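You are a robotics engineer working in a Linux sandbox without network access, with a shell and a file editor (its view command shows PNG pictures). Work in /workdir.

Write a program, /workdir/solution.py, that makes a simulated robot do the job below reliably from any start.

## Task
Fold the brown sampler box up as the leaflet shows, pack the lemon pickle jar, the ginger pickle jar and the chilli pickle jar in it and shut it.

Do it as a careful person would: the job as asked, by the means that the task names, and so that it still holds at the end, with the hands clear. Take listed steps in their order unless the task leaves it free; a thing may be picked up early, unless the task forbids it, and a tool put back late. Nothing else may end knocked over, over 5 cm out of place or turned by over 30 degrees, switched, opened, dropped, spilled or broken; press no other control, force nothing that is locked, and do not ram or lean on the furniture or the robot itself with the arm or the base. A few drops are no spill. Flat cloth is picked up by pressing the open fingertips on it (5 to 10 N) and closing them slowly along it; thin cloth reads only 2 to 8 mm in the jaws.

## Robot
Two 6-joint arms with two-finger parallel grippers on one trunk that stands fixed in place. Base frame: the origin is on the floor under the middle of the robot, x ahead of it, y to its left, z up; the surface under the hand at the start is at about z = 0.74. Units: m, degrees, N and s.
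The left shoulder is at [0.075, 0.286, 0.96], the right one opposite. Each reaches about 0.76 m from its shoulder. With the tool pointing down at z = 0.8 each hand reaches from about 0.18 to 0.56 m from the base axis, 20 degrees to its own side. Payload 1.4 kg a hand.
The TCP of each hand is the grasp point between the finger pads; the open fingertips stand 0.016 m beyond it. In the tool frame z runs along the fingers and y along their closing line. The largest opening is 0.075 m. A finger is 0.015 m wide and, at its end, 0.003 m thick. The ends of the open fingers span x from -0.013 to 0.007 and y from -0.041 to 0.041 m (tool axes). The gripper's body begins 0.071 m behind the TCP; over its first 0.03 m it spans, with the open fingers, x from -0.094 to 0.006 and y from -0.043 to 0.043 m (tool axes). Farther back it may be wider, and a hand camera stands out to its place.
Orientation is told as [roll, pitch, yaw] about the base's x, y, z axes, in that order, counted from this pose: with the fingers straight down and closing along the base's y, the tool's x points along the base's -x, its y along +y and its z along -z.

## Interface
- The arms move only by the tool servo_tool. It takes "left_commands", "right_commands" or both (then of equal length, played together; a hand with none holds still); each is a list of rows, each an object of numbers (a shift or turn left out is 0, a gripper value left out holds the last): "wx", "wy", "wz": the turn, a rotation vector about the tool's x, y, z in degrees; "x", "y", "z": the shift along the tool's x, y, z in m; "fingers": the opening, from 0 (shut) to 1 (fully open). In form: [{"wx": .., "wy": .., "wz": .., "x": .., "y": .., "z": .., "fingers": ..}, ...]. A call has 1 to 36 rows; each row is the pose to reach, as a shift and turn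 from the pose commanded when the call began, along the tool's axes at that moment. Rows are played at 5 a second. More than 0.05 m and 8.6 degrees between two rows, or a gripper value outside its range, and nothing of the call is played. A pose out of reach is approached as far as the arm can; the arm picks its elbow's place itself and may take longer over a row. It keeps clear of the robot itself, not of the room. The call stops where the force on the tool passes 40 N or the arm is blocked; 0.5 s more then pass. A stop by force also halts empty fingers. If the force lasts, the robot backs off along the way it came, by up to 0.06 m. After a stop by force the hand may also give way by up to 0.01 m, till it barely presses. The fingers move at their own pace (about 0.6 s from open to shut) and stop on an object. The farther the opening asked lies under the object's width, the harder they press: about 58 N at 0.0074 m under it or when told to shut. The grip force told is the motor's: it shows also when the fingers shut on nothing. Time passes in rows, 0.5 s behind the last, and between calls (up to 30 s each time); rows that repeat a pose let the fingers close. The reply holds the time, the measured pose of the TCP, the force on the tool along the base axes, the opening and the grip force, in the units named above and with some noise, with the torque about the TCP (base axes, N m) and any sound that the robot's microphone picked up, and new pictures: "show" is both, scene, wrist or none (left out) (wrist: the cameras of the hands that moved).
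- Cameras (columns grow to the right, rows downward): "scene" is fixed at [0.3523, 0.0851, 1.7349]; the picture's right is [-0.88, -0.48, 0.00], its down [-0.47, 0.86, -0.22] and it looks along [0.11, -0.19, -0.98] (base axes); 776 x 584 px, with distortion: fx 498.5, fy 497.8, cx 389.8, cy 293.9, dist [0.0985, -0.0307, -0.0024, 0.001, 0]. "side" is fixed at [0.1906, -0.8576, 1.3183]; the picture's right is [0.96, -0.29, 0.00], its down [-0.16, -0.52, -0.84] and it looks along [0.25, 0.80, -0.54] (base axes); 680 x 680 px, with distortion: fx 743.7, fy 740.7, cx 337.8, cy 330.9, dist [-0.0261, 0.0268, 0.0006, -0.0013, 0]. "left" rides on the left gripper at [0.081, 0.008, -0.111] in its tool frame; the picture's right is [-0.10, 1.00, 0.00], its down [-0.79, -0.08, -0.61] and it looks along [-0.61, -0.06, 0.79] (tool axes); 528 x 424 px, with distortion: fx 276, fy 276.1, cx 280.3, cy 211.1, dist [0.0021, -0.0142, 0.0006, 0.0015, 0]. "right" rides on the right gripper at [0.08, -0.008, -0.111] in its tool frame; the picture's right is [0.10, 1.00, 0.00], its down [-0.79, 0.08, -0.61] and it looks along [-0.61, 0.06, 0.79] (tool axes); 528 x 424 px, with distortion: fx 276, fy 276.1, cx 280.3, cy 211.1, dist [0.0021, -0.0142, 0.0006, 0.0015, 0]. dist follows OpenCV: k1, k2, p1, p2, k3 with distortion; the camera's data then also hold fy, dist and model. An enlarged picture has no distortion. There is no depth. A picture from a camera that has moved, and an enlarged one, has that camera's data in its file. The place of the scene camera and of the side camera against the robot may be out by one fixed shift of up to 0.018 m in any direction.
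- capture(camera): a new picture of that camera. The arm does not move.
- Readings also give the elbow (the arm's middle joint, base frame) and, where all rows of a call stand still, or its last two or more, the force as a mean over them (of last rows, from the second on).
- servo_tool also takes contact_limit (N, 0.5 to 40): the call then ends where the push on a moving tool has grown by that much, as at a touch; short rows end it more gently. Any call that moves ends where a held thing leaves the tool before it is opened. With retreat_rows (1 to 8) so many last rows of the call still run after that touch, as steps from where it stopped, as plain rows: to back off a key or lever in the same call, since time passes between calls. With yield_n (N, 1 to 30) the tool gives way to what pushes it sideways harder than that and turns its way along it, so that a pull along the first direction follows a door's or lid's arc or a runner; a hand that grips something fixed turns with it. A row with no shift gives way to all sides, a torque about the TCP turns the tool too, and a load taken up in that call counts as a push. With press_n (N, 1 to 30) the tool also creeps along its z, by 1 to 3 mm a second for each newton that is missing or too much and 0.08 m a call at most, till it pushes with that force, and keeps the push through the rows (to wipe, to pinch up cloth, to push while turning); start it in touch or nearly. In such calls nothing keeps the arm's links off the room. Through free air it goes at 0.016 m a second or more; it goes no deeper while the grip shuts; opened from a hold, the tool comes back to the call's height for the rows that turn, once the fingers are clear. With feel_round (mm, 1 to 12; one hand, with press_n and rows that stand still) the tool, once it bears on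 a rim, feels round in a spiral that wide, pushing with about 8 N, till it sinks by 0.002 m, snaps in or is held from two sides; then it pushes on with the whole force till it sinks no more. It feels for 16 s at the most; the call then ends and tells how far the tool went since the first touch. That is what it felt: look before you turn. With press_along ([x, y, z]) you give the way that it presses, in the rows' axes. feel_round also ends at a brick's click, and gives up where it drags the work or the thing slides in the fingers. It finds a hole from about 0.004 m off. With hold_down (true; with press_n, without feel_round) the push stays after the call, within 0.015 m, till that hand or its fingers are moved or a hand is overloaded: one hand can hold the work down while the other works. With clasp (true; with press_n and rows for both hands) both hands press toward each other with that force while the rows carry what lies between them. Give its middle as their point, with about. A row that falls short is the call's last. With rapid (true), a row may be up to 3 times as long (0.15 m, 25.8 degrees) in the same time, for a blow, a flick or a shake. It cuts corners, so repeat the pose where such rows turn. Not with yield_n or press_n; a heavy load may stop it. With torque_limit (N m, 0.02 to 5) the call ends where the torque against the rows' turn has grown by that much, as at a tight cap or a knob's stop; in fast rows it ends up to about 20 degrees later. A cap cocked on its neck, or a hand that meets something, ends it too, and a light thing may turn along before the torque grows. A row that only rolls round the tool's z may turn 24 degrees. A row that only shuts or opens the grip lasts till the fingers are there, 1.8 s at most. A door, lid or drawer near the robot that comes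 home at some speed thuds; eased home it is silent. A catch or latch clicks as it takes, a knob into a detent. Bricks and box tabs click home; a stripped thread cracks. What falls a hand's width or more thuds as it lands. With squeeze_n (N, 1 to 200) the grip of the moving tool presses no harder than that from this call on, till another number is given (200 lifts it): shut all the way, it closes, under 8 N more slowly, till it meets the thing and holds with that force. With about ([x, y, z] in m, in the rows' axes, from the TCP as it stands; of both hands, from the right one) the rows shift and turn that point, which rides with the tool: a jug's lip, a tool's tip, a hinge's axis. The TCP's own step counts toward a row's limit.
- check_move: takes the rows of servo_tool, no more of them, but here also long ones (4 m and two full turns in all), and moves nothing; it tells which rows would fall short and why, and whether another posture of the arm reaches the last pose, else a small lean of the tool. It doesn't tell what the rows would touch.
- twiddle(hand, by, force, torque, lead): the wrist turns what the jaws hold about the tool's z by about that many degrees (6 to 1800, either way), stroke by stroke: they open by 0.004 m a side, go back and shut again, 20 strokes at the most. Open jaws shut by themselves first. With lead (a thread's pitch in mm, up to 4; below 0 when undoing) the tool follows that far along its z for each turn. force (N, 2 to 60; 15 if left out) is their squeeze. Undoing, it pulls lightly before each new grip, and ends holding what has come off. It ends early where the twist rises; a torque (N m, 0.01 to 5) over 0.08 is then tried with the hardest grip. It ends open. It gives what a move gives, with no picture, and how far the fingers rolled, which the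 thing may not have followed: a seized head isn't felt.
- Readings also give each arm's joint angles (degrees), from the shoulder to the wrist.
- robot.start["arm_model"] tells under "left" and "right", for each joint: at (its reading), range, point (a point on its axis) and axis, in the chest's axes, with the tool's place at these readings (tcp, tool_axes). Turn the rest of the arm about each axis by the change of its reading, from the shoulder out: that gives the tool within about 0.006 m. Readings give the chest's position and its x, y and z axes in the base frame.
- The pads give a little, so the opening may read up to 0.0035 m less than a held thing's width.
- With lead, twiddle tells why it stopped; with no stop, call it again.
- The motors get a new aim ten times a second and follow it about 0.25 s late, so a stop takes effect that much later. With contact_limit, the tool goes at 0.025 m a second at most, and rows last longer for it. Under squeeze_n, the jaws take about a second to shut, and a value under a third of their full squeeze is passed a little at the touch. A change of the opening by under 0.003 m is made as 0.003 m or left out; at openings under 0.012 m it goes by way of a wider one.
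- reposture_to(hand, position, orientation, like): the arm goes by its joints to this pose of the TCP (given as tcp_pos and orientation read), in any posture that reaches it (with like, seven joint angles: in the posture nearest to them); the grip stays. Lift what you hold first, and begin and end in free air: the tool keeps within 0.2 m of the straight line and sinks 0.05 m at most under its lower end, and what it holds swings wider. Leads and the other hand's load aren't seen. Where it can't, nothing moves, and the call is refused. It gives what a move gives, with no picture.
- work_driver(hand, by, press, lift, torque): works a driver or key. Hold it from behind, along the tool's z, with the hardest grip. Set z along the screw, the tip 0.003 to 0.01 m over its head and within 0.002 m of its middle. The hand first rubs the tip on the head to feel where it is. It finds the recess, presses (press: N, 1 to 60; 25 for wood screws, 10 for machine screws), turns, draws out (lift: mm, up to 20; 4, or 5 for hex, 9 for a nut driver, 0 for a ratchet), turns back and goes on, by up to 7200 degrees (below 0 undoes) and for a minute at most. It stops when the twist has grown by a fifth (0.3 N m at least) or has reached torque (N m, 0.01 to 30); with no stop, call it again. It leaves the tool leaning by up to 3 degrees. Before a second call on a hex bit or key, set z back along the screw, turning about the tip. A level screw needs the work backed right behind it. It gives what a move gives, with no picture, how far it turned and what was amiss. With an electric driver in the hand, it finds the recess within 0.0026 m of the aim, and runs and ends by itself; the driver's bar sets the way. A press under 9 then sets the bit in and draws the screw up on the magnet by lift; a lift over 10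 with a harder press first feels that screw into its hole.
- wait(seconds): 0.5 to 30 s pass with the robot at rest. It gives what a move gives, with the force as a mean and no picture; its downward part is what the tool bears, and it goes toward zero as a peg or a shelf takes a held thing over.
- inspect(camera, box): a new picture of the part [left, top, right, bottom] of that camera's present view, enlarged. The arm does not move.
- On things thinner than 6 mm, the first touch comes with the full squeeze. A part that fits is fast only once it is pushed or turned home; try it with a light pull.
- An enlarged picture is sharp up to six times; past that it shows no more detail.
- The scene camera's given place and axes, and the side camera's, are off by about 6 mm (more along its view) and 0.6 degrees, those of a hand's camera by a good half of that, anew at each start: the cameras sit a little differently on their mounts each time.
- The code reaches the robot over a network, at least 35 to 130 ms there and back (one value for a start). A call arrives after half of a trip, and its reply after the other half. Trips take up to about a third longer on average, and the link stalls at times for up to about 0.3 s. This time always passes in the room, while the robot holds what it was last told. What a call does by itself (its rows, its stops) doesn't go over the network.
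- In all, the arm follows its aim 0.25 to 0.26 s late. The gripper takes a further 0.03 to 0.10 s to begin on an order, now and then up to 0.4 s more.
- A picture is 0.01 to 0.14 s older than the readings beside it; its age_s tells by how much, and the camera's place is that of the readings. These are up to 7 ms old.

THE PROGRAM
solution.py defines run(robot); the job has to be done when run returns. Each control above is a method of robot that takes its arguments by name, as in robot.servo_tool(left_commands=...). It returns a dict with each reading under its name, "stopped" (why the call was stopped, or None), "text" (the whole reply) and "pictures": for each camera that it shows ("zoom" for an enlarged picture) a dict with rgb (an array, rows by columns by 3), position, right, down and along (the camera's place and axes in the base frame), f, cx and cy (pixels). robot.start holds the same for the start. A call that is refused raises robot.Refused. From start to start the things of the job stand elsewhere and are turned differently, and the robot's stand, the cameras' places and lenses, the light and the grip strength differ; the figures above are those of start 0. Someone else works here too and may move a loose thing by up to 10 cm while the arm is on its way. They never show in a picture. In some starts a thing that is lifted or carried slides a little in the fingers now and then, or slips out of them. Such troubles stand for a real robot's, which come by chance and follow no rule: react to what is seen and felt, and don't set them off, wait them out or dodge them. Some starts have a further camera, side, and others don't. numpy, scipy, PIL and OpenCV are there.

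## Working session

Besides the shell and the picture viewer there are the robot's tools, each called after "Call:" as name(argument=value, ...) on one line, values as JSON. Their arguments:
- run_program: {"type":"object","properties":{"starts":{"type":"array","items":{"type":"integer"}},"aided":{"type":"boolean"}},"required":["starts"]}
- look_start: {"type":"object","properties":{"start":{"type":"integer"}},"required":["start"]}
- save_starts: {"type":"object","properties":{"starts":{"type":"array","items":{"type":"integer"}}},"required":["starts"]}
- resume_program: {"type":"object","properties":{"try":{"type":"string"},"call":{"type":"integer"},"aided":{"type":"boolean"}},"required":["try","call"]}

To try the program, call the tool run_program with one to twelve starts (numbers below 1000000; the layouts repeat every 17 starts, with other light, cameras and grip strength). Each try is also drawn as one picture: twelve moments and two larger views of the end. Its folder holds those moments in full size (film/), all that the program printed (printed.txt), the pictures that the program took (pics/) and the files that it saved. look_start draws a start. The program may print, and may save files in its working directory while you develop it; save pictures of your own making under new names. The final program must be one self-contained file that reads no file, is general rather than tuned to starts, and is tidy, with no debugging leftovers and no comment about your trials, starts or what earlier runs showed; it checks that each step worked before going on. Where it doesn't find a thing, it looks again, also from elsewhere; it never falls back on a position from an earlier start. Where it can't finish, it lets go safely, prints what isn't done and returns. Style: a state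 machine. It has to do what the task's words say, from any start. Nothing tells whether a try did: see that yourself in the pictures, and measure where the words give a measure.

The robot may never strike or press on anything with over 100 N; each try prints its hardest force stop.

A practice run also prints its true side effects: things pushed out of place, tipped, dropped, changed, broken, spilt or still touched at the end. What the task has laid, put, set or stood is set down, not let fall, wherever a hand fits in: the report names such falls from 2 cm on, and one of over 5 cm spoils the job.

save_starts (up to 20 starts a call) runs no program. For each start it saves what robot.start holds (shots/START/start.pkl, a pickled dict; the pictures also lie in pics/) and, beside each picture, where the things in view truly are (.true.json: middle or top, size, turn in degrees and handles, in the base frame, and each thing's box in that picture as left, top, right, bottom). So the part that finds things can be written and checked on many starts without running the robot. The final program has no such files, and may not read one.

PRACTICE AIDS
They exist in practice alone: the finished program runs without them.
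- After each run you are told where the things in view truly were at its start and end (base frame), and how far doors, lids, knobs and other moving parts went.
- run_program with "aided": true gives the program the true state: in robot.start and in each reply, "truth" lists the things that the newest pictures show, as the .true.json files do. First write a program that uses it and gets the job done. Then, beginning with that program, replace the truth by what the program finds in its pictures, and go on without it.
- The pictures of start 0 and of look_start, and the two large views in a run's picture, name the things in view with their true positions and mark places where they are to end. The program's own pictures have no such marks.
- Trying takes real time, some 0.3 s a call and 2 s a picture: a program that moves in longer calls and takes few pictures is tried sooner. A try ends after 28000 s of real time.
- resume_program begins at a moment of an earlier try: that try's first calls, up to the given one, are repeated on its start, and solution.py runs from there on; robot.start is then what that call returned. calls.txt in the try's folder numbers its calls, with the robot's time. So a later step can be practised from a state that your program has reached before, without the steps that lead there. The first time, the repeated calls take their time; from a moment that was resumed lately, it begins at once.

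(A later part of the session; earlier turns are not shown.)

View /workdir/v/a.png

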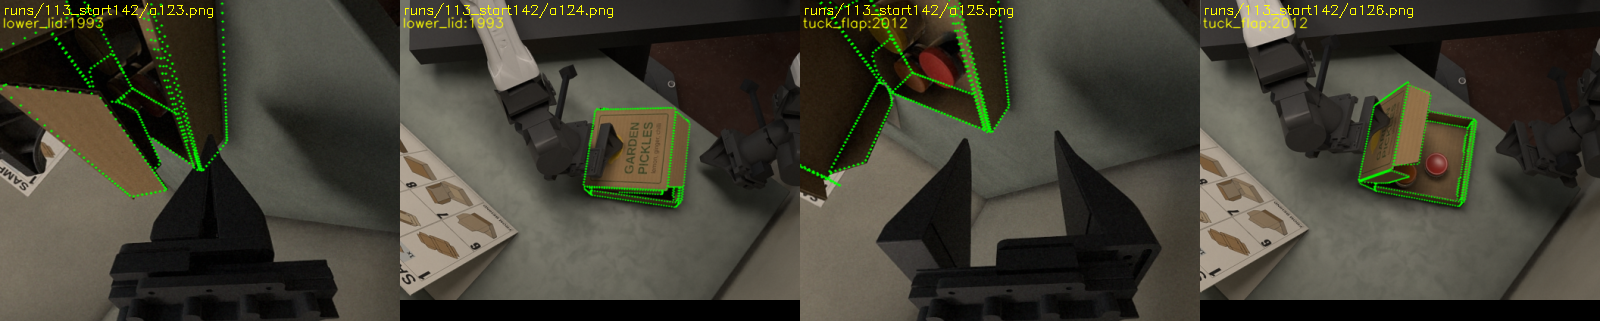

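```bash
cd /workdir && ls && wc src/*.py && cat mk.sh
```

```text
br.py
e.py
e1.py
e10.py
e11.py
e12.py
e13.py
e14.py
e15.py
e16.py
e17.py
e18.py
e19.py
e2.py
e20.py
e21.py
e22.py
e23.py
e24.py
e25.py
e26.py
e27.py
e28.py
e29.py
e3.py
e30.py
e4.py
e5.py
e6.py
e7.py
e8.py
e9.py
ed.py
final_113.py
fit.py
geo.py
go.sh
good_close.py
good_jars.py
kin.py
lay.pkl
leaf.pkl
lib0.py
lib1.py
lp.py
mc.py
mk.sh
off.py
off2.py
old_m4_job.py
pics
prim.py
rect.py
rs.py
runs
sheet.py
shots
show.sh
solution.py
src
srch.py
start0
t.py
t1.py
t10.py
t11.py
t12.py
t13.py
t14.py
t15.py
t16.py
t2.py
t20.py
t21.py
t22.py
t23.py
t24.py
t25.py
t26.py
t27.py
t28.py
t29.py
t3.py
t30.py
t31.py
t32.py
t33.py
t34.py
t35.py
t36.py
t37.py
t38.py
t39.py
t4.py
t40.py
t41.py
t42.py
t43.py
t44.py
t45.py
t46.py
t47.py
t48.py
t49.py
t5.py
t50.py
t51.py
t52.py
t6.py
t7.py
t8.py
t9.py
tk.py
topview.py
v
x1.py
x10.py
x2.py
x3.py
x4.py
x5.py
x6.py
x7.py
x8.py
x9.py
   137   1294  10365 src/dev.py
    29    134   1635 src/dry.py
   184    960   7042 src/m0_geo.py
   121    843   6336 src/m1_box.py
   306   2337  16954 src/m2_see.py
   443   2658  22273 src/m3_rig.py
   380   2280  20261 src/m4_hands.py
   600   4127  34212 src/m5_job.py
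    81    406   3811 src/m6_run.py
  2281  15039 122889 total
#!/bin/bash
# mk.sh [dev settings] ; "final" builds without the harness
cd /workdir; python3 - "$1" <<'P'
import sys,glob
parts=[open(f).read().strip('\n') for f in sorted(glob.glob('src/m[0-9]*.py'))]
s='\n\n\n'.join(parts[:-1])+'\n\n'+parts[-1]+'\n'
if sys.argv[1]!='final': s+=open('src/dev.py').read()+sys.argv[1]+'\n'
open('solution.py','w').write(s); compile(s,'solution.py','exec')
P
```

```bash
cd /workdir && cat src/m4_hands.py
```

```text
# ---------------------------------------------------------------- moves and looks that all steps share

REST = {'left': Aim(np.array([0.27, 0.27, 0.95]), facing(0)), 'right': Aim(np.array([0.27, -0.42, 0.95]), facing(0))}

# Grips on a jar, each reaching farther than the last: the hand's pitch, and how far the fingertips pass the jar's middle.
GRIPS = ((22, 3), (30, 5), (38, 7), (45, 8), (50, 8), (55, 8), (59, 7), (59, 3))

# How a jar is moved: by which hand, in which grip, and how far the hand is swung round at the jar and at its new place.
Move = collections.namedtuple('Move', 'hand grip swing place last_swing')


def raised(aim, millimetres, opening=None):
    return Aim(aim.tip + UP * millimetres / 1000, aim.R, aim.opening if opening is None else opening)


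def withdrawn(aim, millimetres, opening=None):
    return Aim(aim.tip - aim.R[:, 2] * millimetres / 1000, aim.R, aim.opening if opening is None else opening)


class Hands:
    """What the two hands can do with the box, and what they know of it."""

    def __init__(self, robot):
        self.tracker = Tracker()
        self.rig = Rig(robot, self.tracker)
        self.arms = self.rig.arms
        self.found, self.done, self.pinching, self.failures = set(), set(), set(), collections.Counter()
        self.depth, self.pinch_radius, self.stowed, self.tipped = 0.70, 20, {}, None

    def go(self, hand, aims, **options):
        self.rig.move({hand: aims}, **options)

    def planner(self, hand, opening, without=None, load=0):
        return Planner(self.rig, hand, [self.tracker.jar(jar) for jar in LIDS if jar in self.found - {without}], self.depth, opening, load)

    def travel(self, hand, goal):
        """Goes to an aim by a way that keeps clear of everything."""
        arm = self.arms[hand]
        if arm.astray > 0.01:
            arm.command, arm.stopped = arm.reading, True
        q, margin, _ = arm.solve(goal)
        require(margin > -3, 'a pose is out of reach')
        opening = arm.width if goal.opening is None else goal.opening
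        postures, cut = self.planner(hand, max(opening, arm.width)).route(q)
        require(cut < 0.15, f'the {hand} hand finds no free way')
        aims = [arm.true_pose(q, *arm.chain.forward(q)[:2])._replace(opening=goal.opening) for q in postures[:-1]]
        self.go(hand, aims + [goal], squeeze_n=200)
        self.rig.settle(hand)

    def resting(self, hand):
        return np.linalg.norm(self.arms[hand].pose.tip - REST[hand].tip) < 0.04

    def rest(self, hand):
        if not self.resting(hand):
            self.travel(hand, REST[hand])

    def rest_both(self):
        for hand in HANDS:
            self.rest(hand)

    def view(self, camera):
        return self.rig.view(camera, self.tracker.box.point((-60, 0, 30)))

    def search(self, headings):
        """Finds the box anew in the fixed camera's picture."""
        view, tracker = self.rig.view('scene'), self.tracker
        before, found = tracker.state, []
        for place in spot_box(view.picture, tracker.eye(view), tracker.surface(), tracker.box.origin, headings):
            tracker.put(*place, 10)
            found.append(self.explain([view], 0))
            tracker.state = before
        state = max(found, key=lambda fit: fit[0])[2]
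        require(state, 'the box is not to be seen')
        tracker.state = state

    def explain(self, views, slide, guesses=({},), spread=0):
        """The best fit to these views, if the box has slid by about this much: score, support and state."""
        tracker, before, best = self.tracker, self.tracker.state, (0, 0, None)
        for guess in guesses:
            tracker.loosen(slide)
            for crease, angle in guess.items():
                tracker.expect(crease, angle, spread)
            fits = [fit for view in views if (fit := tracker.observe(view))]
            score = sum(fit['score'] for fit in fits)
            if score > best[0]:
                best = score, min(fit['quality'] for fit in fits), tracker.state
            tracker.state = before
        return best

    def locate(self, *cameras, guesses=({},), spread=9):
        """Looks at the box with these cameras, and searches for it if they do not show it where it was.
        Of several guesses at the angles of its creases, the one that leads to the best fit is taken."""
        views = [self.view(camera) for camera in cameras]
        score, quality, state = self.explain(views, 0, guesses, spread)
        if quality < 0.66:
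            slid = self.explain(views, 15, guesses, spread)
            if slid[0] > 1.3 * score + 0.5 and slid[1] > 0.6:
                state = slid[2]
        if state is None:
            if 'scene' not in cameras:
                return self.locate('scene', *cameras, guesses=guesses, spread=spread)
            self.search(self.tracker.heading + np.arange(-40, 41, 5))
            state = self.explain(views, 0, guesses, spread)[2]
        self.tracker.state = state or self.tracker.state
        for jar, place in self.stowed.items():
            self.tracker.put_jar(jar, self.tracker.box.point(place), 4)
        if 'scene' in cameras and self.slope() < 85:
            self.notice_moved_jars(views[cameras.index('scene')])

    def find_leaflet(self):
        """Sees where the leaflet stands. Until then the hands keep away from the whole far side of the table."""
        views = [self.rig.view('scene')]
        for azimuth in (-50, -35):
            if not self.tracker.leaflet:
                self.travel('left', Aim(np.array([0.35, -0.02, 1.02]), facing(azimuth, 50), 75))
                views.append(self.rig.view('left'))
                self.tracker.leaflet = spot_leaflet([(view.picture, self.tracker.eye(view)) for view in views])
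        self.rest('left')

    def slope(self):
        return self.tracker.angle('back') + self.tracker.angle('lid')

    def measure(self, crease, angles, *cameras):
        """The angle of a crease that has been worked and should now be near one of these angles."""
        self.locate(*cameras, guesses=[{crease: angle} for angle in angles])
        return self.tracker.angle(crease)

    def approach(self, hand, goal, *cameras):
        """Goes to goal() and looks, until that place holds still."""
        for _ in range(3):
            aim = goal()
            self.travel(hand, aim)
            self.locate(*cameras, hand)
            if np.linalg.norm(goal().tip - aim.tip) < 0.015:
                return
        raise Trouble('the box does not stay where it was seen')

    def pinch(self, hand, aim, thinnest, thickest, what):
        self.go(hand, [aim._replace(opening=0)] * 4, squeeze_n=200)
        if self.arms[hand].grip < 30:
            self.go(hand, [Aim(opening=0)])
        require(thinnest < self.arms[hand].width < thickest, f'{what} is not in the jaws')

    def hold_down(self, hand, u, v, pitch):
        """Pins the blank to the table with the shut fingertips."""
        def aim():
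            tip = self.tracker.box.point((u, v, 3))
            return Aim(tip, facing(self.arms[hand].radial(tip), pitch), 0)

        self.approach(hand, lambda: raised(aim(), 60))
        self.go(hand, [raised(aim(), z) for z in (25, 12, 6, 2)] + [aim()._replace(force=-UP * n) for n in (4, 8, 8)])
        level = raised(aim(), (self.arms[hand].pose.tip - aim().tip)[2] * 1000)
        self.go(hand, [level._replace(force=-UP * n) for n in (12, 18)])

    def lift_off(self, hand):
        self.go(hand, [raised(self.arms[hand].pose, z) for z in (10, 70)])

    def side(self, s, u=0):
        return self.tracker.box.crease((u, s * 81.5, HALF), (0, s, 0), (-1, 0, 0))

    def front(self, v=0):
        return self.tracker.box.crease((86.5, v, HALF), (1, 0, 0), ALONG)

    def on_far_wall(self, angle, opening, radius=20, force=None):
        return self.side(-1, -42).astride(angle, opening, radius, 24, force)

    def press_far_wall(self, angle, newtons):
        """Keeps the pinched far wall at an angle and the tray pressed on the table."""
        self.go('right', [self.on_far_wall(angle, 0, self.pinch_radius, -UP * min(newtons, 7))] * 2, pace=0.3)
        if newtons > 7:
            self.pinch_radius = np.linalg.norm(self.side(-1).local(self.arms['right'].pose.tip)[::2])
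            self.go('right', [self.on_far_wall(angle, 0, self.pinch_radius, -UP * newtons)])
        self.tracker.expect('far wall', angle, 2)

    def on_roll(self, v, z, opening, pitch, lean=90):
        return self.front(v).jaws((-3.5, 0, z - HALF), lean, opening, pitch)

    def take_far_wall(self):
        if 'right' not in self.pinching:
            self.approach('right', lambda: self.on_far_wall(self.tracker.angle('far wall'), 40, 90))
            aim = self.on_far_wall(self.tracker.angle('far wall'), 40)
            self.go('right', [aim])
            self.pinch('right', aim, 1, 4.5, 'the far wall')
            self.pinching.add('right')
            self.pinch_radius = np.linalg.norm(self.side(-1).local(self.arms['right'].pose.tip)[::2])

    def take_front_wall(self):
        if 'left' not in self.pinching:
            self.approach('left', lambda: self.on_roll(10, 85, 40, 35))
            self.go('left', [self.on_roll(10, 12, 40, 35)])
            self.pinch('left', self.on_roll(10, 12, 0, 35), 7.5, 12, 'the front wall')
            self.pinching.add('left')

    def let_go(self, hand):
        """Opens the jaws off the wall that they pinch and draws them back."""
        if hand in self.pinching:
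            pose = self.arms[hand].pose._replace(opening=28)
            self.go(hand, [pose] * 3 + [withdrawn(pose, 25), raised(withdrawn(pose, 25), 50)], squeeze_n=200)
            self.pinching.discard(hand)
            self.tracker.loosen(2)

    def grip_on_box(self, hand):
        """A function that gives the hand's aim for a frame of the box that it holds."""
        box, grip = self.tracker.box, self.arms[hand].pose
        return lambda to: Aim(to.point(box.local(grip.tip)), to.axes @ box.axes.T @ grip.R)

    def way_to(self, place):
        return np.linspace((*self.tracker.box.origin[:2], self.tracker.heading), place, 7)

    def swept(self, *places):
        """The points of the table that the box passes over on its way to these places, with room to fold and to hold it."""
        u, v, _ = self.tracker.outline.cloud.T
        needed = self.tracker.outline.cloud[(u < 135) & (np.abs(v) < 105) | ('front wall' not in self.done)]
        return cKDTree(np.vstack([lying(*at).point(needed)[:, :2] for place in places for at in self.way_to(place)]))

    def carry(self, hand, place):
        """Slides the box, which the hand has pinched, to another place and presses it flat there."""
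        for tolerance in (5, 9):
            if self.misplaced(place, tolerance):
                require(not self.jars_near(self.swept(place), 0.02), 'a jar stands in the way')
                aim_for = self.grip_on_box(hand)
                aims = [raised(aim_for(lying(*at)), 2) for at in self.way_to(place)]
                self.go(hand, aims + [raised(aims[-1], -2)._replace(force=-UP * n) for n in (0, 5, 8, 8, 3)], pace=0.5)
                self.tracker.put(*place, 4)
                self.locate('scene', hand)

    def misplaced(self, place, tolerance):
        return np.abs((self.way_to(place)[0] - place) / (0.001, 0.001, 0.4)).max() > tolerance

    # ---- jars

    def jars_near(self, points, distance):
        return [jar for jar in LIDS if jar not in self.done and points.query(self.tracker.jar(jar)[:2])[0] < distance]

    def notice_moved_jars(self, view):
        for jar in self.found - self.done:
            seen = spot_lid(view.picture, self.tracker.eye(view), jar)
            if seen and seen[1] < CLEAR_LID and np.linalg.norm((seen[0] - self.tracker.jar(jar))[:2]) > 0.025:
                self.tracker.put_jar(jar, seen[0], 10)

    def see_jars(self, camera):
        view = self.rig.view(camera)
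        self.tracker.observe(view)
        seen = {jar for jar in LIDS if self.tracker.sight(view, jar)}
        self.found |= seen
        return seen

    def look_out(self, hand, place):
        """Brings the hand's camera to where it has this place in view, and tells the jars that it sees."""
        arm = self.arms[hand]
        azimuth, distance = arm.radial(place), np.linalg.norm((place - arm.chain.points[0])[:2])
        tip = place + UP * 0.11 - rot(UP, azimuth)[:, 0] * max(distance - 0.57, 0.01)
        self.travel(hand, Aim(tip, facing(azimuth, np.clip((distance - 0.38) * 160, 10, 30)), 75))
        return self.see_jars(hand)

    def find_jars(self, wanted):
        missing = set(wanted) - self.see_jars('scene')
        for hand, x, y in (('left', 0.55, 0.1), ('right', 0.58, -0.08), ('left', 0.42, -0.05), ('right', 0.4, -0.3)):
            if missing:
                missing -= self.look_out(hand, np.array([x, y, TABLE]))
                self.rest(hand)
        require(not missing, 'not to be seen: the jar of ' + ' and '.join(sorted(missing)))
        self.depth = max([self.depth] + [self.tracker.jar(jar)[:2].sum() + 0.035 for jar in wanted])

    def jar_aim(self, hand, place, grip, swing, opening=68):
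        """The fingertips astride a jar; the flatter the hand, the higher, so that its camera clears the table."""
        (c, s), azimuth = cs(grip[0]), self.arms[hand].radial(place) + swing
        height = np.clip(23 + 90 * s - 138 * c, 11, 34)
        return Aim(place + rot(UP, azimuth) @ (grip[1], 0, height) / 1000, facing(azimuth, grip[0]), opening)

    def grasps(self, jar):
        """Ways to take a jar, the best first: merit, hand, grip and swing."""
        place, options = self.tracker.jar(jar), []
        for hand in HANDS:
            planner = self.planner(hand, 68, jar)
            for (rank, grip), swing in itertools.product(enumerate(GRIPS), (0, 25, -25)):
                aim = self.jar_aim(hand, place, grip, swing)
                room = planner.rate([self.above(aim), aim], ignore=('table', 'arm'))
                if room > -5:
                    options.append((min(room, 12) - 2.2 * rank - 0.1 * abs(swing) + 3 * (hand == 'left'), hand, grip, swing))
        return sorted(options, reverse=True)

    @staticmethod
    def above(aim):
        return raised(withdrawn(aim, 30), 55 - 30 * -aim.R[2, 2])

    def plan_move(self, jar, targets):
        """The best way to bring a jar to one of the targets (places, with the hand's azimuth there or None)."""
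        for _, hand, grip, swing in self.grasps(jar):
            planner = self.planner(hand, 56, jar)
            for place, azimuth in targets:
                if np.linalg.norm((place - self.arms[hand].chain.points[0])[:2]) < 0.51 + grip[0] / 250:
                    for to in (0, 25, -25) if azimuth is None else (azimuth - self.arms[hand].radial(place),):
                        aim = self.jar_aim(hand, place, grip, to)
                        if planner.rate([aim, raised(aim, 66)], ignore=('table', 'wall', 'arm')) > 0:
                            return Move(hand, grip, swing, place, to)
        return None

    def look_at_jar(self, hand, jar):
        """Looks at a jar with the hand that is to move it; tells whether it stands where it was seen before."""
        place = self.tracker.jar(jar)
        self.rest(HANDS[1 - HANDS.index(hand)])
        require(jar in self.look_out(hand, place), f'the {jar} jar is not where it was seen')
        return np.linalg.norm(self.tracker.jar(jar) - place) < 0.02

    def pick(self, jar, move):
        """Grips a jar as planned; tells whether it did, which it does not if the jar turns out to stand elsewhere."""
        hand = move.hand
        if not self.look_at_jar(hand, jar):
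            return False
        place = self.tracker.jar(jar)
        self.travel(hand, self.above(self.jar_aim(hand, place, move.grip, move.swing, 75)))
        self.tracker.put_jar(jar, place, 10)
        self.see_jars(hand)
        if np.linalg.norm(self.tracker.jar(jar) - place) > 0.025:
            return False
        aim = self.jar_aim(hand, self.tracker.jar(jar), move.grip, move.swing)
        self.go(hand, [self.above(aim), withdrawn(aim, 15), aim], pace=0.5)
        self.pinch(hand, aim, 38, 47, f'the {jar} jar')
        return True

    def set_down(self, jar, move, pocket=None):
        """Carries a gripped jar upright, no higher than it must, and stands it at the planned place or in a pocket of the box."""
        def between(k, height):
            swing = move.swing + (move.last_swing - move.swing) * k
            return raised(self.jar_aim(hand, begin + (move.place - begin) * k, move.grip, swing, 0), height)

        hand, begin, shares = move.hand, self.tracker.jar(jar), np.linspace(0, 1, 12)
        planner = self.planner(hand, 46, jar, 0.024)
        height = next((h for h in (18, 52) if planner.rate([between(k, h) for k in shares], ignore=('table', 'wall')) > 6), 70)
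        self.go(hand, [between(k, height) for k in shares[[0, 0, 3, 5, 8, 11]]], pace=0.6, holding=True)
        if pocket:
            self.tracker.loosen(1)
            self.locate('scene', hand)
            move = move._replace(place=self.tracker.box.point(pocket))
        self.go(hand, [between(1, z) for z in (height, height, 12, 5, 1, -1, -1)], pace=0.6, holding=True)
        require(self.arms[hand].width > 38, f'the {jar} jar slipped out of the jaws')
        self.tracker.put_jar(jar, move.place, 4)
        aim = between(1, 0)._replace(opening=54)
        self.go(hand, [aim] * 3 + [raised(aim, 25), raised(withdrawn(aim, 15), 70)])
        self.see_jars(hand)

    def nudging(self, hand, jar, beyond, pushed):
        """The shut fingers on their side, at arm's length, with their straight edge against a jar that they have pushed this far."""
        shoulder, place, side = self.arms[hand].chain.points[0], self.tracker.jar(jar), 1 if hand == 'right' else -1
        distance = np.linalg.norm((place - shoulder)[:2])
        axes = rot(UP, self.arms[hand].radial(place) + side * (pushed - 28) / 1000 / distance / RAD)
        tip = np.r_[shoulder[:2], TABLE + 0.021] + axes[:, 0] * (distance + beyond / 1000)
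        return Aim(tip, frame(axes @ way(-19), axes[:, 1] * side), 0)

    def nudge_jar(self, jar):
        """Pushes a jar that is too far off for a grip sideways, towards the other arm."""
        ways = []
        for hand in HANDS:
            self.look_at_jar(hand, jar)
        for hand, beyond, far in itertools.product(HANDS, range(14, -9, -2), (60, 40)):
            room = self.planner(hand, 0, jar).rate([self.nudging(hand, jar, beyond, pushed) for pushed in (-18, 20, far)], ignore=('table', 'arm'))
            if room > 0:
                ways.append((min(room, 15) / 2 + beyond + far / 10, hand, beyond, far))
        require(ways, f'the {jar} jar is out of reach')
        _, hand, beyond, far = max(ways)
        aims = [self.nudging(hand, jar, beyond, pushed) for pushed in [-18] * 2 + steps(-18, far, 4) + [far - 16] * 2]
        self.rest(HANDS[1 - HANDS.index(hand)])
        self.travel(hand, raised(aims[0], 45))
        self.go(hand, [raised(aims[0], 15)] + aims + [raised(aims[-1], 45)], pace=0.5)
        self.tracker.put_jar(jar, aims[-3].tip + aims[-3].R[:, 0] * 0.028, 15)

    def shift_jar(self, jar, keep_clear):
        """Stands a jar at the nearest free place within easy reach that keeps clear of these points."""
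        if not self.grasps(jar):
            return self.nudge_jar(jar)
        begin, others = self.tracker.jar(jar), [self.tracker.jar(other) for other in LIDS if other != jar]
        spots = [np.array([(a + b) / 2, (a - b) / 2, TABLE]) for a in np.arange(self.depth, 0.5, -0.02) for b in np.arange(0.33, 0.68, 0.02)]
        spots = [spot for spot in spots if keep_clear.query(spot[:2])[0] > 0.038 and np.linalg.norm(spot - others, axis=1).min() > 0.052
                 and min(np.linalg.norm((spot - arm.chain.points[0])[:2]) for arm in self.arms.values()) < 0.645]
        spots.sort(key=lambda spot: np.linalg.norm(spot - begin) + 8 * max(0.075 - np.linalg.norm(spot - others, axis=1).min(), 0))
        move = self.plan_move(jar, [(spot, None) for spot in spots[:30]])
        require(move, f'there is no way to move the {jar} jar')
        if self.pick(jar, move):
            self.set_down(jar, move)
```

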